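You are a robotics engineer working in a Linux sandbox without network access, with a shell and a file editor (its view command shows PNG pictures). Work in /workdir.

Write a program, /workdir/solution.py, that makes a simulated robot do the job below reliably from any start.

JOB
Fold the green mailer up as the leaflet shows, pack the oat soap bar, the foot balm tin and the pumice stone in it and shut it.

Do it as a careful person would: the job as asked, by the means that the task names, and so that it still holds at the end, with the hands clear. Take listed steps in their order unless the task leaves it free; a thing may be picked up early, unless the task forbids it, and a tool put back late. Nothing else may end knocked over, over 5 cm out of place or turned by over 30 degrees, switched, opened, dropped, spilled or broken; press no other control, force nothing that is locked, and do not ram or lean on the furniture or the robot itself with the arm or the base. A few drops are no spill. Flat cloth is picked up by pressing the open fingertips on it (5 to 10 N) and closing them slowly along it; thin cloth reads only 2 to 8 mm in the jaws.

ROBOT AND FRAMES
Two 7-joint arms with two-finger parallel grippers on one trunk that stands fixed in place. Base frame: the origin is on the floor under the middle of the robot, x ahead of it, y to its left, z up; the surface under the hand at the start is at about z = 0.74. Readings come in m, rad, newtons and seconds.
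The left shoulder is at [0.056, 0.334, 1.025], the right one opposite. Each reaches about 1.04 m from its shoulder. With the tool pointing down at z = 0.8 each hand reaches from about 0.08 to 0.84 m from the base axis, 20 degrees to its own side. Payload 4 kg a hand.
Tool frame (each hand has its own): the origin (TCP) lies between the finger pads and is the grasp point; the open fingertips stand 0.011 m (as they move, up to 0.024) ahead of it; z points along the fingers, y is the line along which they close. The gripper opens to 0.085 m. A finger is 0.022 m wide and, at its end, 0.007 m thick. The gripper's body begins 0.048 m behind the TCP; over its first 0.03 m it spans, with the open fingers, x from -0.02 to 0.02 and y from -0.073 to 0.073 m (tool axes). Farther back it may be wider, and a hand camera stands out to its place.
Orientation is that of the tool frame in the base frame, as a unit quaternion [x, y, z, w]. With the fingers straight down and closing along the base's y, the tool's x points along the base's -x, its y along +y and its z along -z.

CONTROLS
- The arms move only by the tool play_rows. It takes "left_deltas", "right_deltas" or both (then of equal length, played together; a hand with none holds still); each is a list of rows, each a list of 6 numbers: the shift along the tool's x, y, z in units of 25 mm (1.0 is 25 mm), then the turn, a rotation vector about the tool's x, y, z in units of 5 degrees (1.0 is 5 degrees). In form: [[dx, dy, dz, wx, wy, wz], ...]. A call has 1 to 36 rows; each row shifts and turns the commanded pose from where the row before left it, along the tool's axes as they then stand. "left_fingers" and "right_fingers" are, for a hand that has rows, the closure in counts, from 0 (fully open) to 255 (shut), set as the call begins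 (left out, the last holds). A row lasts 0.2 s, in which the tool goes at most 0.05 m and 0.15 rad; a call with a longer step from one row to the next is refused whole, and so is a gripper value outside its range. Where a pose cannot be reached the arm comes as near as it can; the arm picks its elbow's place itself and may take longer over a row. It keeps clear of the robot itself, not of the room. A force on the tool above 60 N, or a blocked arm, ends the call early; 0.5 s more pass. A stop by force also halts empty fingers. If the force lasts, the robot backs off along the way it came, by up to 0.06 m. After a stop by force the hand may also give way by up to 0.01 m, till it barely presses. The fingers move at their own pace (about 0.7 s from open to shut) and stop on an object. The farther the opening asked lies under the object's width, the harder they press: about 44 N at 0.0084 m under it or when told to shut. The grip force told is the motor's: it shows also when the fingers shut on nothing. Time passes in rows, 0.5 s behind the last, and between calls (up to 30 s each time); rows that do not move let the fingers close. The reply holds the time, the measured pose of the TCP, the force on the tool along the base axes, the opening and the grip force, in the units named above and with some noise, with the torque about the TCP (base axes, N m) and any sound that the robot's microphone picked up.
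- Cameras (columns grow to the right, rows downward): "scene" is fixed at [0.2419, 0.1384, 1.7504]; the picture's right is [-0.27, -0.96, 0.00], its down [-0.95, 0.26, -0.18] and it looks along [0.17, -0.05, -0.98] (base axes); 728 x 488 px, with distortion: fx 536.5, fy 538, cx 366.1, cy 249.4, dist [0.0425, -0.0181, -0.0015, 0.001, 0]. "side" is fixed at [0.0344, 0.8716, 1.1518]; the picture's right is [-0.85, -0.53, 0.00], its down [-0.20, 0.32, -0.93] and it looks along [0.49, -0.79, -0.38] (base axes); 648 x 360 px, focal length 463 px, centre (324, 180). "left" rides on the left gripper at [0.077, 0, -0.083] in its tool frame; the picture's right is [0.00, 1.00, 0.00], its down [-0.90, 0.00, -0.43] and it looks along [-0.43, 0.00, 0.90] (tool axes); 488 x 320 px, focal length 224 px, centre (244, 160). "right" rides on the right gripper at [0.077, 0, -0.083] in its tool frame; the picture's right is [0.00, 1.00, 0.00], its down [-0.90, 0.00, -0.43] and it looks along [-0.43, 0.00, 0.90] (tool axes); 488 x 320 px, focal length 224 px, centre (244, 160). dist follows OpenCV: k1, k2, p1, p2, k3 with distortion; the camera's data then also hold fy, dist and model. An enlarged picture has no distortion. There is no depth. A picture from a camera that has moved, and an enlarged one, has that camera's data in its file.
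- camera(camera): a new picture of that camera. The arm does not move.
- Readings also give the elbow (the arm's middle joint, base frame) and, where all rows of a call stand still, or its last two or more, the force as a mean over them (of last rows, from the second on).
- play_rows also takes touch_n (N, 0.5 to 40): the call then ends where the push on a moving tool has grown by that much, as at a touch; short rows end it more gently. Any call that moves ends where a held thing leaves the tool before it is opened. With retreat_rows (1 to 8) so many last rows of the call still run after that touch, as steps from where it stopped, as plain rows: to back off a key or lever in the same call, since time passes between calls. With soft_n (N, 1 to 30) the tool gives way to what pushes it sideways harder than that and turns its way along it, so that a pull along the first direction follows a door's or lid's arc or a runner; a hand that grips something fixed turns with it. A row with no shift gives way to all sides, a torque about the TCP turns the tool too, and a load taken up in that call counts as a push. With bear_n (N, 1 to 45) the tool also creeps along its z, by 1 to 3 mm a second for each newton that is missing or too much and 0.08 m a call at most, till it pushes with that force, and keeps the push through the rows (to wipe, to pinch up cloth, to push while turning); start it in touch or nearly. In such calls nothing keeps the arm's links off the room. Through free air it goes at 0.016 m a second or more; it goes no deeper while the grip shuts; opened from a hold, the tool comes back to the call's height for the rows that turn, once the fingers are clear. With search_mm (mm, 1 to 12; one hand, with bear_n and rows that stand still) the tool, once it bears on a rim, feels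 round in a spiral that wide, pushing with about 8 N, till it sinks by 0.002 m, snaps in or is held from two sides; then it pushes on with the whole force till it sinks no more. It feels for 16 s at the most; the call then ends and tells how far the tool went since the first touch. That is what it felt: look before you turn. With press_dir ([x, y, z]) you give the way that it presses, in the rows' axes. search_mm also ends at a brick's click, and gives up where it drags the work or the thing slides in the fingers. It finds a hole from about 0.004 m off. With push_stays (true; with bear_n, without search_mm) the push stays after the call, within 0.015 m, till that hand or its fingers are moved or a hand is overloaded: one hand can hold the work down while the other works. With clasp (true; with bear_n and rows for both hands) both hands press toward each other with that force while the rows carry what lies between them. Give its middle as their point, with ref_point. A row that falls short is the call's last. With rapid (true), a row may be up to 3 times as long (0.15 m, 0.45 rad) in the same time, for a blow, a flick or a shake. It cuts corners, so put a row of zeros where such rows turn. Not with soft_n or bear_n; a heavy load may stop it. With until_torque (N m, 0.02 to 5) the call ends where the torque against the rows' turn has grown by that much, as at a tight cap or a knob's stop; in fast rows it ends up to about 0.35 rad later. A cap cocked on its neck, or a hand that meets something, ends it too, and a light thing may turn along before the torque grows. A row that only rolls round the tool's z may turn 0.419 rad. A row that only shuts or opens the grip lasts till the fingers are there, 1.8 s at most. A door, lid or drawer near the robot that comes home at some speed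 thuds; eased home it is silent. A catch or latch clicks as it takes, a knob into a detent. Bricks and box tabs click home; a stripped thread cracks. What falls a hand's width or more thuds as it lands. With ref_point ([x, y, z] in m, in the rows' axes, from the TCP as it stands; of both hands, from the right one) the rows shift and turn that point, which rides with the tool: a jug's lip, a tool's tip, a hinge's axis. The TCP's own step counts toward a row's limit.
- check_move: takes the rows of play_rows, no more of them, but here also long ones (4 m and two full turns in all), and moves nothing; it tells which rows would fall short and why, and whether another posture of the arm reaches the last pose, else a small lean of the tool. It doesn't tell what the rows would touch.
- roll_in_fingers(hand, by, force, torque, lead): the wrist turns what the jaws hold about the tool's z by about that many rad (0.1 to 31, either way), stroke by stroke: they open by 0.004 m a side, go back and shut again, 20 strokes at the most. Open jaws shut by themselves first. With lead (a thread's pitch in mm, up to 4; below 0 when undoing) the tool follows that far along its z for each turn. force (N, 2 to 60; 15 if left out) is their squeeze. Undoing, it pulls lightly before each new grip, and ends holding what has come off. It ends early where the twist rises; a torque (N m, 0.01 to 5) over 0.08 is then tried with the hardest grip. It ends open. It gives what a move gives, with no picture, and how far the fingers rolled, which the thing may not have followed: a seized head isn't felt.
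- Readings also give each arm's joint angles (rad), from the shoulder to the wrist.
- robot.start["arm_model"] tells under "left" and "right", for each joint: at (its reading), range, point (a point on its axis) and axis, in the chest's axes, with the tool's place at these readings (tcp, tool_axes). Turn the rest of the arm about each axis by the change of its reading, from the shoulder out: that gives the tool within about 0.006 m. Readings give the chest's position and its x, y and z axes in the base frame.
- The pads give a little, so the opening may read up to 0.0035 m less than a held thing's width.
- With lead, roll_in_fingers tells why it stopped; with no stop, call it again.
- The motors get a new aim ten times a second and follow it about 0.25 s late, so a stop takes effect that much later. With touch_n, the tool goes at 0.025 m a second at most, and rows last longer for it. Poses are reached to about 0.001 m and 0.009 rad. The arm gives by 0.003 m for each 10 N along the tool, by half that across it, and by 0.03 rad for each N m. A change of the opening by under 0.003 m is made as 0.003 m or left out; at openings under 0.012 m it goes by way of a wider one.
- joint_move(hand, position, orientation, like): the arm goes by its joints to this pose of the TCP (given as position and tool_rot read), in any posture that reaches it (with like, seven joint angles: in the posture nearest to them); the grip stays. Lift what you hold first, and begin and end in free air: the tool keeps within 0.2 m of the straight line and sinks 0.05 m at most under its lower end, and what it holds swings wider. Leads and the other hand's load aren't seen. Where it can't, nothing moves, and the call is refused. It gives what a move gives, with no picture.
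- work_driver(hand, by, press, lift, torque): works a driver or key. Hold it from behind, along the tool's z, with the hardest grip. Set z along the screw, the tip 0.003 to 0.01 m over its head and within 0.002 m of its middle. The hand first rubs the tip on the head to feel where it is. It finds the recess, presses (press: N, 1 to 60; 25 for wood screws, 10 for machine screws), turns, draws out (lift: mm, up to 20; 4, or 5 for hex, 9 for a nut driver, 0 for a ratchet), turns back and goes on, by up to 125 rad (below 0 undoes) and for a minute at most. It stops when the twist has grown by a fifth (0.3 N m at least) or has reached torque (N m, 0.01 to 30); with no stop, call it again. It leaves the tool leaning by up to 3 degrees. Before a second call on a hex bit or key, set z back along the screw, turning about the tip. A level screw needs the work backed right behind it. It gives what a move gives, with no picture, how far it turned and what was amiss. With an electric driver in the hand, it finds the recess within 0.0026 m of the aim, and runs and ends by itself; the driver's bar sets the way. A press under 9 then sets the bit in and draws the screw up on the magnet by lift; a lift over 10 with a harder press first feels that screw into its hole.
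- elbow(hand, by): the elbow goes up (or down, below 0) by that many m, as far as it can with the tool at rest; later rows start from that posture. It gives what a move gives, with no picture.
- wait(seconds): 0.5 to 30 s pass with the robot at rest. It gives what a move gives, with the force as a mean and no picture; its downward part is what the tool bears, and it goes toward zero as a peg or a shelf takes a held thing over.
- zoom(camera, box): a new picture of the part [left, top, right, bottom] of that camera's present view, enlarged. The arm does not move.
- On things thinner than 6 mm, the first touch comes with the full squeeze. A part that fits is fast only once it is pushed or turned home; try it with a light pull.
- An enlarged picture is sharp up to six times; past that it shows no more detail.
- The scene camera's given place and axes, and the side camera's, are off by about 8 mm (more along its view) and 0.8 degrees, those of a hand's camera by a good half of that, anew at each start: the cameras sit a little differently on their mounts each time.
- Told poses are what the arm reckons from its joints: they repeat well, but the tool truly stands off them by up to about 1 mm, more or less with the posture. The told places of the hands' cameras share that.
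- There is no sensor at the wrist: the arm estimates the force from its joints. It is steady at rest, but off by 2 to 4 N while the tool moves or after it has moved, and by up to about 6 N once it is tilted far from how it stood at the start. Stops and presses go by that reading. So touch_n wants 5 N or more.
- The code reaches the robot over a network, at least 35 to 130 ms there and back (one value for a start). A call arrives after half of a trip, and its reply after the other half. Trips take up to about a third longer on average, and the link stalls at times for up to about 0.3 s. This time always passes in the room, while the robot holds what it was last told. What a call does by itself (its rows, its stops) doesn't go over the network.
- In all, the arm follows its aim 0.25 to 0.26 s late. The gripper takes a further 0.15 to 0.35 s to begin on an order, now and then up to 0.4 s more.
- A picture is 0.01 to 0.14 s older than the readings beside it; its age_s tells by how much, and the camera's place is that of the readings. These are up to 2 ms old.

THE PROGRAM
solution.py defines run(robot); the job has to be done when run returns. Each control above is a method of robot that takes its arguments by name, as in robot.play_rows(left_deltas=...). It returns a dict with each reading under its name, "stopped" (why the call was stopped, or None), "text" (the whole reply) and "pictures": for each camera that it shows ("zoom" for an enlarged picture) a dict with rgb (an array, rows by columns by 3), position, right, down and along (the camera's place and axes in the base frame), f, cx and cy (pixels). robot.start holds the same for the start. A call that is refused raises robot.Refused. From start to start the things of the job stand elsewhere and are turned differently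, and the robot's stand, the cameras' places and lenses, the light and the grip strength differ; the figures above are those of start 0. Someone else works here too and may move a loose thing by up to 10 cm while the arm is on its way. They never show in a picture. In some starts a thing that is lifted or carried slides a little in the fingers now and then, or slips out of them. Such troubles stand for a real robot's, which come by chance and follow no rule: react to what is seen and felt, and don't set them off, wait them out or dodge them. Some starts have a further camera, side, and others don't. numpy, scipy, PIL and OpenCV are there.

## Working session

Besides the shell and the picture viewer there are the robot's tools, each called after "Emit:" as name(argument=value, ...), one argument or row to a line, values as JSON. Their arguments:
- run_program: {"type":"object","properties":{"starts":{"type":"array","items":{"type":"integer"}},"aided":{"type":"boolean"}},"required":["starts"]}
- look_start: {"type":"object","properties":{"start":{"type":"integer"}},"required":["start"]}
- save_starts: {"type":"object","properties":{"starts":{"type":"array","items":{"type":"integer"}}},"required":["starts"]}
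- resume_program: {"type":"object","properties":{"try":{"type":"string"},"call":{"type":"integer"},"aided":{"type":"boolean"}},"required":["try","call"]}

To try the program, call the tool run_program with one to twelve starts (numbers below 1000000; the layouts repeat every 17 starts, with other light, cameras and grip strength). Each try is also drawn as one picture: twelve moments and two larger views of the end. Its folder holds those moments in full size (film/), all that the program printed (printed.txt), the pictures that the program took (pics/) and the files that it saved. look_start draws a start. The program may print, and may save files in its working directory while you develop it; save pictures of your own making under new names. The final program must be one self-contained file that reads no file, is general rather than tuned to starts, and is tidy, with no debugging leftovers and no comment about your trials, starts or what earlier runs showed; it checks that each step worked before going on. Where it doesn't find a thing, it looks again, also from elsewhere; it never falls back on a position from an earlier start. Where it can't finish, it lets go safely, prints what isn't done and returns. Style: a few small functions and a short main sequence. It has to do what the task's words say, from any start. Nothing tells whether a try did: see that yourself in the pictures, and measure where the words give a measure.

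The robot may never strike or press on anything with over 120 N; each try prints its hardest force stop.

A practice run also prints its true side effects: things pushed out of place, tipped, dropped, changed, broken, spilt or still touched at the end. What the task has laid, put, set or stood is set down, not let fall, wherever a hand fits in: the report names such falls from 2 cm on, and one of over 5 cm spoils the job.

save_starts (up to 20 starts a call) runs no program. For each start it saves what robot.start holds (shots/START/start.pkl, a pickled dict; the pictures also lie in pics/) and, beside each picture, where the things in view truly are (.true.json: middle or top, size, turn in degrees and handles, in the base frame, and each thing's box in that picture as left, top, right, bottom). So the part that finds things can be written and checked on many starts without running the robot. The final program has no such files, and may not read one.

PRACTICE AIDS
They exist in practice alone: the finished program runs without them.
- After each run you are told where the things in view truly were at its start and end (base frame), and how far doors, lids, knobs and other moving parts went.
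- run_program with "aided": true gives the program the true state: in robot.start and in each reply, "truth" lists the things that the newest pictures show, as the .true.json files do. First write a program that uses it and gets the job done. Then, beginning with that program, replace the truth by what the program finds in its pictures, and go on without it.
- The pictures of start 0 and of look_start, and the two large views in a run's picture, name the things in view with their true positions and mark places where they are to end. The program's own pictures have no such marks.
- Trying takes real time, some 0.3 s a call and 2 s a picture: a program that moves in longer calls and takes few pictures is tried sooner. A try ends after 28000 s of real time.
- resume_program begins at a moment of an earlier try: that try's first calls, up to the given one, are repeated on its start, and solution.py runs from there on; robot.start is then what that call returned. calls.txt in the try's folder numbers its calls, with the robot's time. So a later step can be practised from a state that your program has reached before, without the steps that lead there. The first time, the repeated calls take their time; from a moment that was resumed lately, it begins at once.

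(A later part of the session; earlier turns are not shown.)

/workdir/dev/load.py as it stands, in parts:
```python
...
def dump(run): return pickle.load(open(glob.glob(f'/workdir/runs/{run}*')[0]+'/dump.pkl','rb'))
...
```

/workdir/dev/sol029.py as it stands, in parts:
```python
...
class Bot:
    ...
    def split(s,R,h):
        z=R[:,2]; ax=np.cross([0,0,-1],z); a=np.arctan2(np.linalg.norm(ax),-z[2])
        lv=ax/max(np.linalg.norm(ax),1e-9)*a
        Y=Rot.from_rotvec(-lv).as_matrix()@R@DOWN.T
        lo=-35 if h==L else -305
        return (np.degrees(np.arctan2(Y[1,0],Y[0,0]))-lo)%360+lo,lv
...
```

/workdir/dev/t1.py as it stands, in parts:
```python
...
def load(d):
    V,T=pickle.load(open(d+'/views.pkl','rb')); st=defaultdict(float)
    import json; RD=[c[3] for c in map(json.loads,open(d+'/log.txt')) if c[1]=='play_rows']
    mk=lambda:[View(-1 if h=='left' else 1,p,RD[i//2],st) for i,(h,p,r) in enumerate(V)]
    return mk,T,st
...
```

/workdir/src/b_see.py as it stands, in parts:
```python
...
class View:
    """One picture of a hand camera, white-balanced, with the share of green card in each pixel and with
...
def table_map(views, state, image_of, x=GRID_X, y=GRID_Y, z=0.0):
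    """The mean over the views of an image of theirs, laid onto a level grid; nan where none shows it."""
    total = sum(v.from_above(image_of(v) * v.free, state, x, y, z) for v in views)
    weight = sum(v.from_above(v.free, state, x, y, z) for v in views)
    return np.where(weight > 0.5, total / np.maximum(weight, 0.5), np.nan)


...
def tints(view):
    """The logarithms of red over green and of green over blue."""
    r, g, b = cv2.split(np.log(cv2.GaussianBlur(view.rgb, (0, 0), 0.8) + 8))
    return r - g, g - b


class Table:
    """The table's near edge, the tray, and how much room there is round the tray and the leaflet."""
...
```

```bash
cd /workdir && cat src/b_see.py; cat dev/mk.py; cat dev/sum.py; cat dev/lq.sh dev/lg.sh
```

```text
# ---------------------------------------------------------------- seeing the mailer

class View:
    """One picture of a hand camera, white-balanced, with the share of green card in each pixel and with
    the grippers masked out. The state's entries (side, 0..5) correct the camera's given place and axes."""

    def __init__(self, side, picture, reply, state):
        self.side, self.f, self.centre = side, picture['f'], np.array([picture['cx'], picture['cy']]) - 0.5
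        self.place = 1000 * np.array(picture['position'])
        self.axes = np.array([picture['right'], picture['down'], picture['along']]).T
        self.rgb = np.asarray(picture['rgb'], np.float32)
        self.size = np.array(self.rgb.shape[1::-1])
        self.free = self.unhidden(reply, state)
        if ('white', side) not in state:
            state['white', side] = self.table_colour(state)
        self.rgb /= state['white', side]
        self.green = self.card_share()

    def camera(self, state):
        error = np.array([state[self.side, i] for i in range(6)])
        return self.place + self.axes @ error[:3], self.axes @ Rotation.from_rotvec(np.radians(error[3:])).as_matrix()

    def pixels(self, seen):
        return self.centre + self.f * seen[..., :2] / np.maximum(seen[..., 2:], 1e-3)

    def paint(self, shapes, scale=1.0, convex=False):
        """A mask of polygons given in the camera's frame."""
        mask = np.zeros((self.size[::-1] * scale).astype(int), np.uint8)
        for shape in shapes:
            ahead = in_front(shape, convex)
            if len(ahead) > 2:
                corners = np.int32(np.round(16 * ((self.pixels(ahead) + 0.5) * scale - 0.5)))
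                cv2.fillPoly(mask, [cv2.convexHull(corners) if convex else corners], 255, shift=4)
        return mask

    def unhidden(self, reply, state):
        place, axes = self.camera(state)
        hulls = []
        for side, hand in HAND.items():
            p, R = measured(reply, side)
            pieces = gripper_hulls(1000 * reply[hand + '_finger_gap'])
            hulls += [(h @ R.T + p - place) @ axes for h in (pieces[:4] if side == self.side else pieces)]
        margin = 9 if state[self.side, 0] else 31
        return cv2.dilate(self.paint(hulls, convex=True), np.ones((margin, margin), np.uint8)) == 0

    def table_colour(self, state):
        """The tint of the bare table: the commonest among the bright pixels that are not green."""
        colours = self.rgb[self.free] + 1
        colours = colours[(colours[:, 1] < 1.2 * colours[:, 0]) & (colours.max(1) < 253)]
        colours = colours[colours[:, 1] > np.percentile(colours[:, 1], 50)]
        return np.median(colours / colours[:, 1:2], axis=0)

    def card_share(self):
        r, g, b = cv2.split(cv2.GaussianBlur(self.rgb, (0, 0), 0.6))
        excess = g - (r + b) / 2
        pure = np.minimum(excess / (g + 6) / 0.22, (g - r) / (g + 6) / 0.22)
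        near = np.ones((5, 5), np.uint8)
        edge = excess / np.maximum(cv2.dilate(excess, near), 1) * (cv2.dilate(pure, near) > 1)
        inside = cv2.erode(np.clip(2 * pure - 1, 0, 1), np.ones((3, 3), np.uint8))
        return np.maximum(np.clip(2 * edge - 0.5, 0, 1), inside)

    def faces(self, state, parts):
        """Each panel's near face in the camera's frame."""
        place, axes = self.camera(state)
        return [(p + 1.5 * n * np.sign((place - p[0]) @ n) - place) @ axes for p, n in parts]

    def rim(self, state, parts):
        """Points along all panels' edges in the camera's frame, and a step along the edge at each."""
        corners = np.vstack(self.faces(state, parts))
        along = corners[RIM_TO] - corners[RIM_FROM]
        return corners[RIM_FROM] + RIM_SHARE * along, along / np.linalg.norm(along, axis=1, keepdims=True)

    def edges(self, state, parts, width):
        """Which rim points lie on the silhouette, their outward normals, how far out the green ends there
        (up to width pixels) and how far that can be trusted."""
        points, along = self.rim(state, parts)
        at = self.pixels(points)
        normal = (self.pixels(points + along) - at) @ [[0, 1], [-1, 0]]
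        stretch = np.linalg.norm(normal, axis=1) + 1e-9
        normal /= stretch[:, None]
        across = np.float32(at[:, None] + np.arange(0.5 - width, width)[:, None] * normal[:, None])
        sample = lambda image: cv2.remap(np.float32(image), across, None, cv2.INTER_LINEAR)
        model = sample(self.paint(self.faces(state, parts)) / 255)
        step = model[:, :width].mean(1) - model[:, width:].mean(1)
        near = model[:, width - 3] - model[:, width + 2]
        used = (abs(step) > 0.9 - 1 / width) & (abs(near) > 0.9) & (sample(self.free).min(1) > 0.99) & (points[:, 2] > 25)
        facing = np.vstack([np.tile(n, (len(p), 1)) for p, n in parts])[RIM_FROM] @ self.axes
        used &= abs(np.sum(facing * points, 1)) > 0.12 * np.linalg.norm(points, axis=1)
        offset = sample(self.green).sum(1) - width
        doubt = np.hypot(width / 4, 0.8 * self.f / points[:, 2].clip(1))
        return used, (normal * np.sign(step)[:, None])[used], offset[used], doubt[used]

    def from_above(self, image, state, x, y, z=0.0):
        """The image's values at these base-frame places, z over the table; 0 outside the picture."""
        place, axes = self.camera(state)
        uv = self.pixels((np.dstack([x, y, np.full(x.shape, TABLE + z)]) - place) @ axes)
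        return cv2.remap(np.float32(image), np.float32(uv), None, cv2.INTER_LINEAR)


def measured(reply, side):
    hand = HAND[side]
    return 1000 * np.array(reply[hand + '_position']), Rotation.from_quat(reply[hand + '_tool_rot']).as_matrix()


def in_front(points, convex, near=8.0):
    """The part of a polygon, or of a convex body, that lies in front of the camera."""
    if points[:, 2].min() > near:
        return points
    kept = []
    for i, a in enumerate(points):
        if a[2] > near:
            kept.append(a)
        for b in points[:i] if convex else [points[(i + 1) % len(points)]]:
            if (a[2] > near) != (b[2] > near):
                kept.append(a + (b - a) * (near - a[2]) / (b[2] - a[2]))
    return np.array(kept)


def fit(views, state, spread, widths=(24, 24, 12, 12, 6, 6, 3, 3)):
    """Fits the entries of the state that spread names, each held near its old value by its spread.
    Returns the new state and the share of the silhouette that runs along an edge of the green."""
    keys, sigma = list(spread), np.array(list(spread.values()), float)
    start, state = np.array([state[k] for k in keys]), state.copy()
    for width in widths:
        parts = slabs(state)
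        edges = [view.edges(state, parts, width) for view in views]
        offset, doubt = (np.concatenate([e[i] for e in edges]) for i in (2, 3))

        def outward(changed):
            moved = defaultdict(float, {**state, **changed})
            parts = slabs(moved)
            return np.concatenate([np.sum(v.pixels(v.rim(moved, parts)[0][used]) * normal, 1)
                                   for v, (used, normal, _, _) in zip(views, edges)])

        here, now = outward({}), np.array([state[k] for k in keys])
        slopes = np.array([(outward({k: state[k] + 0.01}) - here) / 0.01 for k in keys])
        move = np.zeros(len(keys))
        for _ in range(4):
            weight = 1 / (doubt ** 2 + 2 * (offset - move @ slopes) ** 2)
            move = np.linalg.solve(slopes * weight @ slopes.T + np.diag(sigma ** -2),
                                   slopes * weight @ offset + (start - now) / sigma ** 2)
        state.update(zip(keys, now + move))
    return state, np.sum(abs(offset) < 0.8 * width) / max(len(offset), 15)


def clash(views, state):
    """How many pixels differ between the model's silhouette and the green that is seen."""
    parts = slabs(state)
    return sum(np.sum((abs(v.paint(v.faces(state, parts), 0.25) / 255 - v.green[2::4, 2::4]) > 0.5) & v.free[2::4, 2::4])
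               for v in views)


def likely_places(views, state, count=4):
    """The shifted and turned states near this one that suit the pictures best."""
    shifts = range(-125, 126, 25)
    states = [defaultdict(float, {**state, 'x': state['x'] + x, 'y': state['y'] + y, 'yaw': state['yaw'] + turn})
              for x in shifts for y in shifts for turn in (-30, -15, 0, 15, 30)]
    return [state] + sorted(states, key=lambda s: clash(views, s))[:count]


# ---------------------------------------------------------------- seeing the table and the things

GRID = 4.0
GRID_X, GRID_Y = np.meshgrid(np.arange(100, 1000, GRID), np.arange(-500, 800, GRID), indexing='ij')


def table_map(views, state, image_of, x=GRID_X, y=GRID_Y, z=0.0):
    """The mean over the views of an image of theirs, laid onto a level grid; nan where none shows it."""
    total = sum(v.from_above(image_of(v) * v.free, state, x, y, z) for v in views)
    weight = sum(v.from_above(v.free, state, x, y, z) for v in views)
    return np.where(weight > 0.5, total / np.maximum(weight, 0.5), np.nan)


def best_match(votes, x, y, stencil_of, yaws):
    """The score, x, y and yaw at which a turned stencil gathers the most votes."""
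    found = []
    for yaw in yaws:
        score = cv2.filter2D(np.float32(np.nan_to_num(votes)), -1, np.float32(stencil_of(yaw)), borderType=cv2.BORDER_CONSTANT)
        at = np.unravel_index(score.argmax(), score.shape)
        found.append((score[at], x[at], y[at], yaw))
    return max(found)


def slab_stencil(length, width, corner, inner, outer, pitch, yaw):
    """Gives the mean within a rounded rectangle, to a depth of inner, less the mean of a band round it."""
    half = int((np.hypot(length, width) / 2 + outer) / pitch)
    x, y = pitch * np.mgrid[-half:half + 1, -half:half + 1]
    u = abs(x * cos(yaw) + y * sin(yaw)) - length / 2 + corner
    v = abs(y * cos(yaw) - x * sin(yaw)) - width / 2 + corner
    distance = np.hypot(u.clip(0), v.clip(0)) + np.maximum(u, v).clip(None, 0) - corner
    within = lambda d: np.clip((d - distance) / pitch + 0.5, 0, 1)
    inside, outside = within(0) - within(-inner), within(outer) - within(0)
    return inside / inside.sum() - outside / outside.sum()


def find_blank(views, state):
    """The flat blank's x, y and yaw, by a search of the whole table."""
    def stencil(yaw, half=75):
        mask = np.zeros((2 * half + 1,) * 2, np.float32)
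        for points, _ in slabs(defaultdict(float, yaw=yaw)):
            cv2.fillPoly(mask, [np.int32(np.round(points[:, 1::-1] / GRID + half))], 1)
        return mask
    votes = table_map(views, state, lambda v: v.green) - 0.5
    return dict(zip(('x', 'y', 'yaw'), best_match(votes, GRID_X, GRID_Y, stencil, range(-270, 90, 5))[1:]))


def cells(points):
    """The row and column of the table's grid for base-frame points."""
    index = np.round((np.asarray(points)[..., :2] - (GRID_X[0, 0], GRID_Y[0, 0])) / GRID)
    return np.int32(np.clip(index, 0, np.array(GRID_X.shape) - 1))


def distance_to(polygons):
    mask = np.ones(GRID_X.shape, np.uint8)
    for polygon in polygons:
        cv2.fillPoly(mask, [cells(polygon)[:, ::-1].copy()], 0)
    return cv2.distanceTransform(mask, cv2.DIST_L2, 5) * GRID


def tints(view):
    """The logarithms of red over green and of green over blue."""
    r, g, b = cv2.split(np.log(cv2.GaussianBlur(view.rgb, (0, 0), 0.8) + 8))
    return r - g, g - b


class Table:
    """The table's near edge, the tray, and how much room there is round the tray and the leaflet."""

    def __init__(self, views, state):
        warm = table_map(views, state, lambda v: sum(tints(v)))
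        light = table_map(views, state, lambda v: np.log(v.rgb[..., 1] + 10))
        bare = distance_to([points for points, _ in slabs(state)]) > 8
        near = bare & (abs(GRID_Y - state['y']) < 450)
        rise = lambda image, most: np.nan_to_num(np.roll(image, -2, 0) - np.roll(image, 2, 0)).clip(-most, most)
        onto_table = (rise(light, 0.5) - 2 * rise(warm, 0.25)) * near * (GRID_X < state['x'])
        self.edge = GRID_X[onto_table.sum(1).argmax(), 0]
        rim = lambda yaw: slab_stencil(250, 150, 12, 10, 12, GRID, yaw)
        cream = warm.clip(0, 0.15) * bare * (GRID_X > self.edge + 4)
        score, x, y, yaw = best_match(cream, GRID_X, GRID_Y, rim, range(0, 180, 3))
        if score < 0.03:
            raise Failed('the tray is not found')
        self.tray = np.array([x, y])
        self.to_tray = distance_to([cv2.boxPoints(((x, y), (250, 150), yaw))])
        drawn = (table_map(views, state, lambda v: v.green) > 0.2) & near & (GRID_X > state['x'] + 100)
        drawn = cv2.morphologyEx(np.uint8(drawn), cv2.MORPH_OPEN, np.ones((3, 3), np.uint8)) > 0
        leaflet = [cv2.convexHull(np.float32(np.c_[GRID_X[drawn], GRID_Y[drawn]]))[:, 0]] if drawn.any() else []
        self.clearance = np.minimum(self.to_tray, distance_to(leaflet) - 40)

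    def room(self, outline, x, y, yaw):
        """The least distance from the tray and the leaflet of box-frame points, for arrays of x and y."""
        places = np.stack([x, y], -1)[..., None, :] + outline @ rot('z', yaw)[:2, :2].T
        index = cells(places)
        return self.clearance[index[..., 0], index[..., 1]].min(-1)


def purple(view):
    return np.clip(-tints(view)[1] / 0.2, 0, 1)


def brown(view):
    red, yellow = tints(view)
    return np.clip((red + yellow - 0.2) / 0.25, 0, 1) * (red > 0.08) * (yellow > 0.08)


def stony(view):
    red, yellow = tints(view)
    pink = np.clip((1.5 * red - yellow) / 0.06, -0.3, 1.3) * (red > 0)
    return pink * (1 - np.clip(3 * purple(view), 0, 1)) * np.clip((0.4 - red - yellow) / 0.1, 0, 1)


# name: (width, height, its telling colour, that patch's length, width and corner radius, its depths below the top)
THINGS = {'pumice stone': (40, 22, stony, (73, 39, 8), (3, 18)),
          'oat soap bar': (44, 23, brown, (69, 18, 1), (0,)),
          'foot balm tin': (48, 21, purple, (48, 48, 24), (0, 5))}


def find_thing(name, views, state, around, radius, floor):
    """The x, y and yaw of a thing that lies so high over the table near that place, or None."""
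    _, height, colour, patch, depths = THINGS[name]
    yaws = range(0, 180, 6) if patch[0] > patch[1] else [0]
    for pitch in 3.0, 1.0:
        steps = np.arange(-radius, radius + 1, pitch)
        x, y = np.meshgrid(around[0] + steps, around[1] + steps, indexing='ij')
        votes = np.min([table_map(views, state, colour, x, y, floor + height - d) for d in depths], axis=0)
        if colour is stony:
            u, v, _ = (np.dstack([x - state['x'], y - state['y'], 0 * x]) @ rot('z', state['yaw'])).T
            hole = 1 - table_map(views, state, lambda view: view.green, x, y, floor + height)
            votes = np.where((abs(u.T) < 78) & (abs(v.T) < 50), hole, votes)
        else:
            votes = cv2.morphologyEx(np.float32(np.nan_to_num(votes)), cv2.MORPH_CLOSE, np.ones((int(9 / pitch),) * 2))
        score, *around, yaw = best_match(votes, x, y, lambda a: slab_stencil(*patch, 30, 9, pitch, a), yaws)
        radius, yaws = 60, yaw + np.arange(-6, 7) if len(yaws) > 1 else yaws
    return np.array([*around, yaw]) if score > 0.48 else None
"""mk.py final | dev [END] | resume RUNDIR BEGIN [END] | exp RUNDIR CALL FILE [BEGIN END]"""
import sys,glob,pickle,base64,zlib,numpy as np
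from scipy.spatial.transform import Rotation as Rot
src=''.join(open(f).read() for f in sorted(glob.glob('/workdir/src/*.py'))); a=sys.argv[1:]
if a[0]!='final':
    first,res,begin,end,extra=0,None,'survey','shut_lid',''
    if a[0]=='dev' and len(a)>1: end=a[1]
    if a[0] in('resume','exp'):
        d=glob.glob(f'/workdir/runs/{a[1]}*')[0]; D=pickle.load(open(d+'/dump.pkl','rb')); M=D['marks']
        if a[0]=='resume': begin=a[2]; m=M.get(begin) or M['end']; end=a[3] if len(a)>3 else end
        else:
            n=int(a[2]); m=dict(max((m for m in M.values() if m['n']<=n),key=lambda m:m['n']))
            if 'snaps' in D: m.update(D['snaps'][n])
            else:
                G=m['goal']=dict(m['goal'])
                for c,name,k,r,_ in D['calls']:
                    for s,h in (-1,'left'),(1,'right'):
                        if m['n']<c<=n:
                            if name=='joint_move' and k['hand']==h: G[s]=(np.array(k['position'])*1000,Rot.from_quat(k['orientation']).as_matrix())
                            for x in k.get(h+'_deltas',[]): x=np.array(x); p,R=G[s]; G[s]=(p+R@x[:3]*25,R@Rot.from_rotvec(np.radians(x[3:]*5)).as_matrix())
                for l in D['looks']:
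                    if m['n']<l[0]<=n: m['state']=l[4]; m['springy']=l[1][1]|set(l[2] or ())
            m['n']=n; extra='\n'+open(a[3]).read(); begin='experiment'
            extra+=f'\nSTEPS=(experiment,)+STEPS[[s.__name__ for s in STEPS].index({a[4] if len(a)>4 else "survey"!r}):]\n'; end=a[5] if len(a)>5 else 'experiment'
        first=m['n']; res=base64.b64encode(zlib.compress(pickle.dumps(m))).decode(); print(d.split('/')[-1],'call',first)
    src+=open('/workdir/dev/layer.py').read()+extra+f'\nFIRST,RESUME,BEGIN,END={first},{res!r},{begin!r},{end!r}\n'
open('/workdir/solution.py','w').write(src); compile(src,'solution.py','exec')
import sys,glob,re
for d in sorted(sum((glob.glob(f'/workdir/runs/{a}*') for a in sys.argv[1:]),[])):
    try: L=open(d+'/log.txt').read().split('\n')
    except Exception: continue
    o=[];step=None;notes=[]
    for l in L:
        if l.startswith('=='): step=[l[3:],0,0]; o.append(step)
        elif l.startswith('['):
            n=l[1:l.index(']')]
            if 'ELBOW' not in l: step[1]+=1
            for f in re.findall(r'F\[(.*?)\]',l): step[2]=max(step[2],sum(int(x)**2 for x in f.split(','))**.5)
        elif 'LOOK' in l:
            m=re.search(r'LOOK\[(\d+)\] (?:err (\S+),(\S+),(\S+) )?q(\S+) (\S+)s',l)
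            e=[abs(float(x or 0)) for x in m.groups()[1:4]]
            if max(e[:2])>3 or e[2]>1.6 or float(m[5])<.65 or float(m[6])>1: notes.append(m[0][4:])
        elif 'FIND' in l:
            m=re.search(r'FIND\[(\d+)\] (\w+).*?(\[.*?\]|None)(?: true (\[.*?\]) (\S+) tilt(\d+))?',l)
            if m[3]=='None': notes.append(f'[{m[1]}]{m[2]}:None')
            elif m[4]:
                a,b=([float(x) for x in k[1:-1].split()] for k in(m[3],m[4])); t=(a[2]-float(m[5])+90)%180-90 if m[2]!='foot' else 0
                if max(abs(a[0]-b[0]),abs(a[1]-b[1]))>2.5 or abs(t)>3: notes.append(f'[{m[1]}]{m[2]}:{a[0]-b[0]:.0f},{a[1]-b[1]:.0f},{t:.0f}')
        elif l.startswith('    >') and 'click' not in l: notes.append(f'[{n}]'+('reach' if 'reach' in l else 'left-tool' if 'left the tool' in l else l[6:60]))
    print(d.split('/')[-1],' '.join(f"{''.join(w[0] for w in s.split('_')) if '_' in s else s[:4]}{c}/{f:.0f}" for s,c,f in o),'|',[l for l in L if l][-1][:100]); print('    ','; '.join(notes))
#!/bin/bash
# lq.sh RUN FROM TO: terse log between two patterns
sed -n "/$2/,/${3:-^ZZZ}/p" /workdir/runs/$1/log.txt | grep -v ELBOW | sed -E 's/ [a-z_]+:([0-9]+) / /; s/^\[([0-9]+)\] [0-9]+s/\1/; s/ \| box/ |/; s/ (L|R)(fe|be|i|o|t)=[0-9]+//g; s/ (back|front)=(8[89]|9[01])//g' | cut -c1-${W:-150}
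#!/bin/bash
# lg.sh [run] [from-pattern] [lines]: log of a run (default: the last)
d=$(ls -d /workdir/runs/${1:-*}* | tail -1); sed -n "/${2:-.}/,\$p" $d/log.txt | grep -v ELBOW | sed -E 's/ [a-z_]+:([0-9]+) / :\1 /; s/^\[([0-9]+)\] [0-9]+s/\1/; s/ \| box/ |/' | cut -c1-${W:-190} | head -${3:-200}
```

```bash
cd /workdir && cat dev/layer.py; cat dev/ed.py; cat dev/load.py; cat dev/ov.py; ls runs | tail -15; python3 dev/sum.py 038
```

```text
# ================= dev layer (not part of the final program)
import pickle, base64, zlib, sys, time, traceback
np.set_printoptions(precision=1, suppress=True, linewidth=200)
NAMES = {'front wall': 'front', 'back wall': 'back', 'lid': 'lid', 'tuck flap': 'tuck'}
for _s, _h in HAND.items():
    NAMES.update({f'{_h} {a}': (b, _s) for a, b in (('front ear', 'front ear'), ('back ear', 'back ear'), ('outer wall', 'outer'), ('wall top', 'top'), ('inner wall', 'inner'), ('lid wing', 'wing'))})
def short(k): return k if isinstance(k, str) else 'LR'[k[1] > 0] + {'front ear': 'fe', 'back ear': 'be', 'outer': 'o', 'top': 't', 'inner': 'i', 'wing': 'w'}[k[0]]
class Spy:
    def __init__(s, robot):
        s.robot, s.start, s.Refused = robot, robot.start, robot.Refused
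        s.n, s.out, s.looks, s.marks, s.pics, s.T, s.fresh, s.calls = FIRST, [], [], {}, [], {}, {}, []
        s.snaps = {}; s.rig = None; s.note(robot.start)
    def snap(s): s.snaps[s.n] = dict(goal=dict(s.rig.goal), state=dict(s.rig.state), springy=set(s.rig.springy))
    def note(s, r):
        s.fresh = {t['name'].replace('green mailer ', ''): t for t in r.get('truth') or []}; s.T.update(s.fresh)
    def angles(s): return ' '.join(f"{short(NAMES[n])}={t['now']:.0f}" for n, t in sorted(s.fresh.items()) if n in NAMES and abs(t['now']) > .9)
    def box(s):
        t = s.fresh.get('green mailer')
        return f"box {t['centre'][0]*1000:.0f},{t['centre'][1]*1000:.0f},{t['yaw']:.0f}" + (f" TILT{t['tilt']}" if t['tilt'] > 1 else '') if t else ''
    def __getattr__(s, name):
        def call(**k):
            s.snap(); s.n += 1; r = getattr(s.robot, name)(**k); s.note(r)
            f = sys._getframe(1)
            while f.f_code.co_name in ('play', 'move', 'go', 'arrive', 'posture', '<listcomp>', 'views', 'look', '_look', 'set_elbow'): f = f.f_back
            where = f'{f.f_code.co_name}:{f.f_lineno}'
            if name == 'camera':
                p = r['pictures'][k['camera']]
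                s.pics.append((s.n, k['camera'], {**p, 'rgb': cv2.imencode('.png', p['rgb'])[1].tobytes()}, {q: v for q, v in s.rig.reply.items() if q.startswith(('left_', 'right_'))}, dict(s.T), where, dict(s.rig.state)))
            else:
                o = f"[{s.n}] {r['t']:.0f}s {where}" + ' ELBOW' * (name == 'elbow')
                for side, h in HAND.items():
                    if h + '_deltas' in k or k.get('hand') == h:
                        p, R = s.rig.local(*measured(r, side)); g = r[h + '_finger_gap'] * 1000
                        o += f" |{h[0]} {(p + R[:, 2] * reach(min(g, 85))).round().astype(int).tolist()} F{(box_frame(s.rig.state)[1].T @ r[h + '_force']).round().astype(int).tolist()} g{g:.0f}/{r[h + '_gripper_force']:.0f}"
                s.out.append(o.replace(', ', ',') + ' | ' + s.box() + ' ' + s.angles())
                s.calls.append((s.n, name, k, {q: v for q, v in r.items() if q.startswith(('left_', 'right_'))}, r.get('truth')))
                for l in r['text'].split('\n'):
                    if not l.startswith(('t:', 'left_', 'right_', 'chest', 'left joints allow', 'right joints allow', 'stops so far')): s.out.append('    > ' + l[:220])
            return r
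        return call
_look, _fit, _find = Rig.look, fit, find_thing
SHARE = [0]
def fit(*a, **k):
    st, q = _fit(*a, **k); st['share'] = q; return st, q
def look(self, expected=None, sides=HAND):
    spy = self.robot; before = dict(self.state), set(self.springy); t0 = time.process_time()
    try: return _look(self, expected, sides)
    finally:
        t = spy.T.get('green mailer'); st = self.state
        spy.looks.append((spy.n, before, expected, list(sides), dict(st)))
        e = ''
        if t:
            d = rot('z', -st['yaw'])[:2, :2] @ (np.array([st['x'], st['y']]) - np.array(t['centre'][:2]) * 1000)
            e = f"err {d[0]:.1f},{d[1]:.1f},{st['yaw'] - t['yaw']:.1f} "
        truth = {NAMES[n]: v['now'] for n, v in spy.T.items() if n in NAMES}
        spy.out.append(f"   LOOK[{spy.n}] {e}q{st['share']:.2f} {time.process_time() - t0:.1f}s " + ' '.join(sorted(f"{short(k)}={st[k]:.0f}/{truth.get(k, -1):.0f}" for k in self.springy)))
Rig.look = look
def find_thing(name, views, state, around, radius, floor):
    f = _find(name, views, state, around, radius, floor); t = SPY.T.get(name)
    SPY.out.append(f"   FIND[{SPY.n}] {name} {f} " + (f"true {np.array(t['centre']) * 1000} {t['yaw']} tilt{t['tilt']}" if t else '')); return f
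def run(robot):
    global SPY
    spy = SPY = Spy(robot); rig = spy.rig = Rig(spy); names = [s.__name__ for s in STEPS]
    if RESUME:
        m = pickle.loads(zlib.decompress(base64.b64decode(RESUME)))
        rig.goal, rig.state, rig.springy = m['goal'], defaultdict(float, m['state']), m['springy']
        rig.latched = {-1, 1}
        if m['table']: rig.table = Table.__new__(Table); rig.table.__dict__.update(m['table'])
    result = 'DONE'
    try:
        for step in STEPS[names.index(BEGIN):names.index(END) + 1]:
            spy.marks[step.__name__] = dict(n=spy.n, goal=dict(rig.goal), state=dict(rig.state), springy=set(rig.springy), table=rig.table and dict(rig.table.__dict__))
            spy.out.append('== ' + step.__name__); step(rig)
        if END == 'shut_lid': rig.let_go()
        spy.marks['end'] = dict(n=spy.n, goal=dict(rig.goal), state=dict(rig.state), springy=set(rig.springy), table=rig.table and dict(rig.table.__dict__))
    except (Failed, robot.Refused) as problem: result = f'FAILED in {step.__name__} at call {spy.n}: {problem}'
    except Exception: result = 'CRASH ' + traceback.format_exc()[-700:]
    print(result); spy.out.append(result)
    if 'dry' not in robot.start:
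        spy.snap(); open('log.txt', 'w').write('\n'.join(spy.out) + '\n')
        pickle.dump(dict(looks=spy.looks, marks=spy.marks, pics=spy.pics, calls=spy.calls, snaps=spy.snaps), open('dump.pkl', 'wb'))
def sub(path,*pairs):
    p='/workdir/'+path; s=open(p).read()
    for a,b in zip(pairs[::2],pairs[1::2]):
        assert s.count(a)==1,(s.count(a),a); s=s.replace(a,b)
    open(p,'w').write(s)
def between(path,start,end,new):
    p='/workdir/'+path; s=open(p).read(); assert s.count(start)==1,(s.count(start),start); i=s.index(start); j=s.index(end,i+1) if end else len(s)
    open(p,'w').write(s[:i]+new+s[j:])
import pickle,glob,cv2,numpy as np
exec(''.join(open(f).read() for f in sorted(glob.glob('/workdir/src/*.py'))))
np.set_printoptions(precision=1,suppress=True,linewidth=200)
def dump(run): return pickle.load(open(glob.glob(f'/workdir/runs/{run}*')[0]+'/dump.pkl','rb'))
def view(D,n):
    n,cam,p,reply,T,where,state=[q for q in D['pics'] if q[0]==n][0]
    st=defaultdict(float,state); p={**p,'rgb':cv2.imdecode(np.frombuffer(p['rgb'],np.uint8),1)}
    return View(-1 if cam=='left' else 1,p,reply,st),st,T
import sys
exec(open('/workdir/dev/load.py').read())
ims=[]
for a in sys.argv[1:]:
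    run,ns=a.split(':'); D=pickle.load(open(f'/workdir/runs/{run}/dump.pkl','rb'))
    for n in map(int,ns.split(',')):
        v,st,T=view(D,n); L=[l for l in D['looks'] if l[0] in(n,n+1)]
        im=np.uint8(255*(v.rgb[...,::-1].clip(0,255)/255)**.7).copy()
        if L:
            st=defaultdict(float,L[0][4]); parts=slabs(st); used,normal,off,doubt=v.edges(st,parts,3); P=v.pixels(v.rim(st,parts)[0][used])
            for p,o in zip(P,off): cv2.circle(im,tuple(np.int32(p)),2,(0,255,255) if abs(o)<2.4 else (0,0,255) if o>0 else (255,0,0),-1)
        cv2.putText(im,f'{run}:{n}',(4,14),0,.5,(0,0,255),1); ims.append(im)
while len(ims)%3: ims.append(ims[0]*0)
cv2.imwrite('/tmp/m.png',np.vstack([np.hstack(ims[i:i+3]) for i in range(0,len(ims),3)]))
033_start12
034_start12
035_start12
036_start12
037_start1
037_start13
037_start3
037_start4
037_start9
038_start19
038_start22
038_start23
038_start24
038_start25
038_start27
038_start19 surv6/3 su8/17 rb9/15 rf12/22 fre8/23 fle8/13 sw9/7 rlw17/8 rrw17/4 fb14/29 hl3/4 pack42/3 bt4/4 fw20/4 ti9/16 sl4/5 | FAILED in shut_lid at call 291: stopped in row 8 (right hand): the arm was blocked; the commanded po
     [160]left-tool; [269]reach; [291]stopped in row 8 (right hand): the arm was blocked; th
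038_start22 surv6/2 su8/19 rb9/16 rf12/20 fre8/24 fle8/13 sw9/7 rlw17/7 rrw19/7 fb14/28 hl3/5 pack42/3 bt4/4 fw21/7 ti9/4 sl12/41 | FAILED in shut_lid at call 308: the lid does not stay shut with its flap inside
     [252]left-tool; [272]reach
038_start23 surv6/2 su8/18 rb9/18 rf12/21 fre8/23 fle8/12 sw9/8 rlw17/5 rrw19/4 fb14/26 hl3/4 pack42/4 bt4/5 fw7/5 | FAILED in fold_wings at call 256: the right wing is not folded
     
038_start24 surv6/4 su4/20 rb9/17 rf15/24 fre8/24 fle8/12 sw9/10 rlw17/7 rrw16/6 fb14/27 hl3/7 pack42/4 bt4/6 fw20/7 ti10/7 sl12/45 | FAILED in shut_lid at call 302: the lid does not stay shut with its flap inside
     [265]reach; [271]left-tool
038_start25 surv6/3 su8/17 rb9/15 rf12/23 fre8/27 fle8/14 sw9/7 rlw15/7 rrw19/6 fb14/28 hl3/4 pack42/5 bt4/5 fw20/7 ti9/14 sl12/55 | FAILED in shut_lid at call 305: the lid does not stay shut with its flap inside
     [71] err 2.5,-3.1,0.4 q0.98 0.2s; [136]left-tool
038_start27 surv6/2 su8/18 rb9/19 rf12/19 fre8/23 fle8/16 sw9/7 rlw17/8 rrw16/5 fb14/27 hl3/6 pack55/10 bt4/6 fw20/5 ti9/6 sl12/45 | FAILED in shut_lid at call 334: the lid does not stay shut with its flap inside
     [186]pumice:None; [188]pumice:None; [191]pumice:None; [213]oat:None; [215]oat:71,-258,-89; [217]oat:None; [219]oat:None; [221]oat:None; [224]oat:None; [246]foot:None; [248]foot:None; [251]foot:None; [262]stopped in row 6 (right hand): the force on the tool c; [298]reach
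```

```bash
cd /workdir && W=230 dev/lq.sh 038_start27 '^== pack' '^== bend'
```

```text
== pack
184 |r [663,-12,179] F[-1,0,1] g85/0 | 462,210,-90 lid=2 tuck=1
   FIND[186] pumice stone None true [ 597. -129.  755.] -91.0 tilt0
187 |r [646,12,229] F[0,0,1] g85/0 | 462,210,-90 lid=2 tuck=1
   FIND[188] pumice stone None true [ 597. -129.  755.] -91.0 tilt0
189 |r [650,-34,190] F[1,1,1] g85/0 | 462,210,-90 lid=2 tuck=1
   FIND[191] pumice stone None true [ 597. -129.  755.] -91.0 tilt0
192 |r [343,-7,249] F[0,0,2] g85/0 | 462,210,-90 lid=2 tuck=1
   FIND[193] pumice stone [ 596.3 -129.8   90. ] true [ 597. -129.  755.] -91.0 tilt0
194 |r [376,129,111] F[1,1,0] g85/0 | 462,210,-90 lid=2 tuck=1
   FIND[195] pumice stone [ 596.3 -130.8   90. ] true [ 597. -129.  755.] -91.0 tilt0
196 |r [341,130,49] F[1,-1,2] g58/0 | 462,210,-90 lid=2 tuck=1
197 |r [341,130,9] F[0,0,1] g58/0 | 462,210,-90 lid=2 tuck=1
198 |r [341,130,7] F[2,1,3] g40/20 | 462,210,-90 lid=2 tuck=1
199 |r [342,130,41] F[2,1,0] g40/19 | 462,210,-90 lid=2 tuck=1
200 |r [150,-7,89] F[1,-1,-1] g40/19 | 462,210,-90 lid=2 tuck=1
201 |r [-22,-1,88] F[0,0,0] g40/19 | 462,210,-90 lid=2 tuck=1
202 |r [-22,3,9] F[1,0,2] g40/19 | 462,210,-90 lid=2 tuck=1
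203 |r [-23,3,10] F[1,0,3] g44/0 | 463,210,-90 tuck=1
204 |r [-23,-1,40] F[0,1,-2] g44/0 | 463,210,-90 tuck=1
205 |r [12,4,34] F[-1,0,1] g0/27 | 463,210,-90
206 |r [-25,3,11] F[1,1,2] g0/28 | 463,210,-90 tuck=1
207 |r [-13,4,61] F[0,1,-2] g0/27 | 463,210,-90 tuck=1
208 |r [0,-5,106] F[-1,2,1] g0/28 | 463,210,-90 tuck=1
   LOOK[210] err -0.6,0.6,0.1 q1.00 0.2s lid=0/1 tuck=2/1
211 |r [663,-9,180] F[0,0,1] g85/0 | 463,210,-90 tuck=1
   FIND[213] oat soap bar None true [ 441. -128.  755.] -91.0 tilt0
214 |r [647,14,230] F[1,-1,0] g85/0 | 463,210,-90 tuck=1
   FIND[215] oat soap bar [ 512. -386.    0.] true [ 441. -128.  755.] -91.0 tilt0
216 |r [597,82,116] F[0,1,2] g85/0 | 463,210,-90 tuck=1
   FIND[217] oat soap bar None true [ 441. -128.  755.] -91.0 tilt0
218 |r [620,46,180] F[0,1,2] g85/0 | 463,210,-90 tuck=1
   FIND[219] oat soap bar None true [ 441. -128.  755.] -91.0 tilt0
220 |r [605,70,229] F[0,0,0] g85/0 | 463,210,-90 tuck=1
   FIND[221] oat soap bar None true [ 441. -128.  755.] -91.0 tilt0
222 |r [608,25,189] F[1,1,1] g85/0 | 463,210,-90 tuck=1
   FIND[224] oat soap bar None true [ 441. -128.  755.] -91.0 tilt0
225 |r [322,23,249] F[0,0,2] g85/0 | 463,210,-90 tuck=1
   FIND[227] oat soap bar [ 441.8 -126.7   90. ] true [ 441. -128.  755.] -91.0 tilt0
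228 |r [373,-23,113] F[1,1,2] g85/0 | 463,210,-90 tuck=1
   FIND[229] oat soap bar [ 440.8 -127.7   89. ] true [ 441. -128.  755.] -91.0 tilt0
230 |r [337,-24,50] F[-1,0,3] g62/0 | 463,210,-90 tuck=1
231 |r [337,-24,10] F[1,0,2] g62/0 | 463,210,-90 tuck=1
232 |r [338,-24,7] F[1,1,2] g43/18 | 463,210,-90 tuck=1
233 |r [337,-24,42] F[1,0,-1] g43/18 | 463,210,-90 tuck=1
234 |r [149,-7,89] F[1,1,0] g43/18 | 463,210,-90 tuck=1
235 |r [21,-1,90] F[1,0,0] g43/19 | 463,210,-90 tuck=1
236 |r [21,4,11] F[0,-1,1] g43/19 | 463,210,-90
237 |r [22,3,11] F[0,-1,1] g48/0 | 463,210,-90
238 |r [22,-1,41] F[-1,1,0] g48/0 | 463,210,-90 tuck=1
239 |r [-14,3,36] F[0,0,1] g0/27 | 463,210,-90
240 |r [18,3,12] F[-1,0,0] g0/27 | 463,210,-90
241 |r [8,3,62] F[-1,0,0] g0/27 | 463,210,-90
242 |r [0,-5,107] F[1,1,0] g0/27 | 463,210,-90 tuck=1
   LOOK[244] err -0.9,1.4,0.1 q0.97 0.2s lid=0/1 tuck=2/1
245 |r [662,-10,180] F[0,0,2] g85/0 | 463,210,-90 tuck=1
   FIND[246] foot balm tin None true [ 519. -128.  754.] -91.0 tilt0
247 |r [647,14,230] F[0,-1,0] g85/0 | 463,210,-90 tuck=1
   FIND[248] foot balm tin None true [ 519. -128.  754.] -91.0 tilt0
249 |r [651,-32,190] F[-1,2,1] g85/0 | 463,210,-90 tuck=1
   FIND[251] foot balm tin None true [ 519. -128.  754.] -91.0 tilt0
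252 |r [344,-4,250] F[1,1,1] g85/0 | 463,210,-90 tuck=1
   FIND[253] foot balm tin [ 519.2 -128.5    0. ] true [ 519. -128.  754.] -91.0 tilt0
254 |r [379,55,107] F[0,-1,1] g85/0 | 463,210,-90 tuck=1
   FIND[255] foot balm tin [ 519.2 -129.5    0. ] true [ 519. -128.  754.] -91.0 tilt0
256 |r [340,54,57] F[0,0,3] g66/0 | 463,210,-90 tuck=1
257 |r [340,54,16] F[0,1,3] g66/0 | 463,210,-90 tuck=1
258 |r [340,54,12] F[0,0,2] g48/20 | 463,210,-90 tuck=1
259 |r [340,54,48] F[0,1,-2] g48/19 | 463,210,-90 tuck=1
260 |r [149,-24,96] F[2,0,0] g48/19 | 463,210,-90 tuck=1
261 |r [-2,-13,96] F[0,-3,-1] g48/20 | 464,209,-89 tuck=-3
262 |r [-2,-12,21] F[0,-1,4] g48/20 | 466,209,-88 Lw=-1
    > stopped in row 6 (right hand): the force on the tool changed by as much as was asked; the commanded pose now lies on the row's line, as far along as the tool got
263 |r [-3,-12,21] F[0,-1,10] g48/20 | 466,209,-88 Lw=-1
264 |r [-2,-13,21] F[0,-1,1] g52/0 | 465,209,-88 Lw=-1 lid=1
265 |r [-2,-18,95] F[0,1,0] g52/0 | 464,209,-89 lid=1 tuck=-2
266 |r [0,-5,105] F[0,0,0] g0/28 | 465,210,-89 lid=1 tuck=-2
   LOOK[268] err -0.3,0.7,-0.5 q0.95 0.2s lid=-0/1 tuck=2/-2
== bend_tuck
```

```bash
cd /workdir && cat > dev/tray.py <<'E'
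import sys
exec(open('/workdir/dev/load.py').read())
for run in sys.argv[1:]:
  for d in sorted(glob.glob(f'/workdir/runs/{run}*')):
    try: D=pickle.load(open(d+'/dump.pkl','rb'))
    except Exception: continue
    if 'square_up' not in D['marks'] or not D['pics'] or D['pics'][0][0]>10: continue
    m=D['marks']['square_up']; st=defaultdict(float,m['state'])
    views=[]
    for q in D['pics'][:4]:
        n,cam,p,reply,T,where,state=q
        p={**p,'rgb':cv2.imdecode(np.frombuffer(p['rgb'],np.uint8),1)}
        views.append(View(-1 if cam=='left' else 1,p,reply,defaultdict(float,{k:v for k,v in st.items() if not (isinstance(k,tuple) and isinstance(k[1],int) and isinstance(k[0],int))})))
    t=Table(views,st); T=D['pics'][5][4]
    tr=[v for k,v in T.items() if 'tray' in k]
    print(d.split('/')[-1],t.tray,t.edge,tr and np.array(tr[0]['centre'])*1000, tr and tr[0]['yaw'])
    warm=table_map(views,st,lambda v:sum(tints(v)))
    rgb=np.dstack([table_map(views,st,lambda v:v.rgb[...,i]) for i in (2,1,0)])
    cv2.imwrite(f'/tmp/tray_{d.split("/")[-1]}.png',cv2.resize(np.vstack([np.uint8(np.nan_to_num(rgb).clip(0,255))[::-1,::-1],np.uint8(np.dstack([np.nan_to_num(warm).clip(-.1,.3)*600+60]*3))[::-1,::-1]]),None,fx=2,fy=2))
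E
python3 dev/tray.py 03 02
```

```text
031_start0 [ 392. -124.] 224.0 [ 391. -122.  746.] 89.0
031_start1 [412. -32.] 220.0 [413. -32. 746.] -109.0
031_start12 [ 456. -180.] 276.0 [ 455. -176.  746.] -115.0
031_start3 [ 612. -188.] 372.0 [ 610. -187.  746.] -120.0
031_start9 [ 468. -116.] 220.0 [ 466. -113.  746.] 138.0
032_start1 [412. -32.] 220.0 [413. -32. 746.] -109.0
032_start12 [ 456. -180.] 276.0 [ 455. -176.  746.] -115.0
032_start3 [ 612. -188.] 372.0 [ 610. -187.  746.] -120.0
032_start9 [ 468. -116.] 224.0 [ 466. -113.  746.] 138.0
037_start1 [412. -32.] 220.0 [413. -32. 746.] -109.0
037_start13 [524. -92.] 320.0 [522. -88. 746.] -75.0
037_start3 [ 612. -188.] 372.0 [ 610. -187.  746.] -120.0
037_start4 [444. -48.] 280.0 [443. -48. 746.] 79.0
037_start9 [ 468. -116.] 224.0 [ 466. -113.  746.] 138.0
038_start19 [ 436. -132.] 224.0 [ 437. -129.  746.] -71.0
038_start22 [ 392. -224.] 220.0 [ 391. -218.  746.] -98.0
038_start23 [ 436. -164.] 272.0 [ 438. -160.  746.] 95.0
038_start24 [488. -36.] 276.0 [483. -38. 746.] -89.0
038_start25 [ 488. -140.] 324.0 [ 485. -135.  746.] 87.0
038_start27 [ 456. -428.] 324.0 [ 519. -128.  746.] -91.0
```

```bash
cd /workdir && python3 -c "
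import cv2,numpy as np
cv2.imwrite('/tmp/m.png',np.hstack([cv2.imread('/tmp/tray_038_start%d.png'%s) for s in (27,25)]))"
```

```text
(no output)
```

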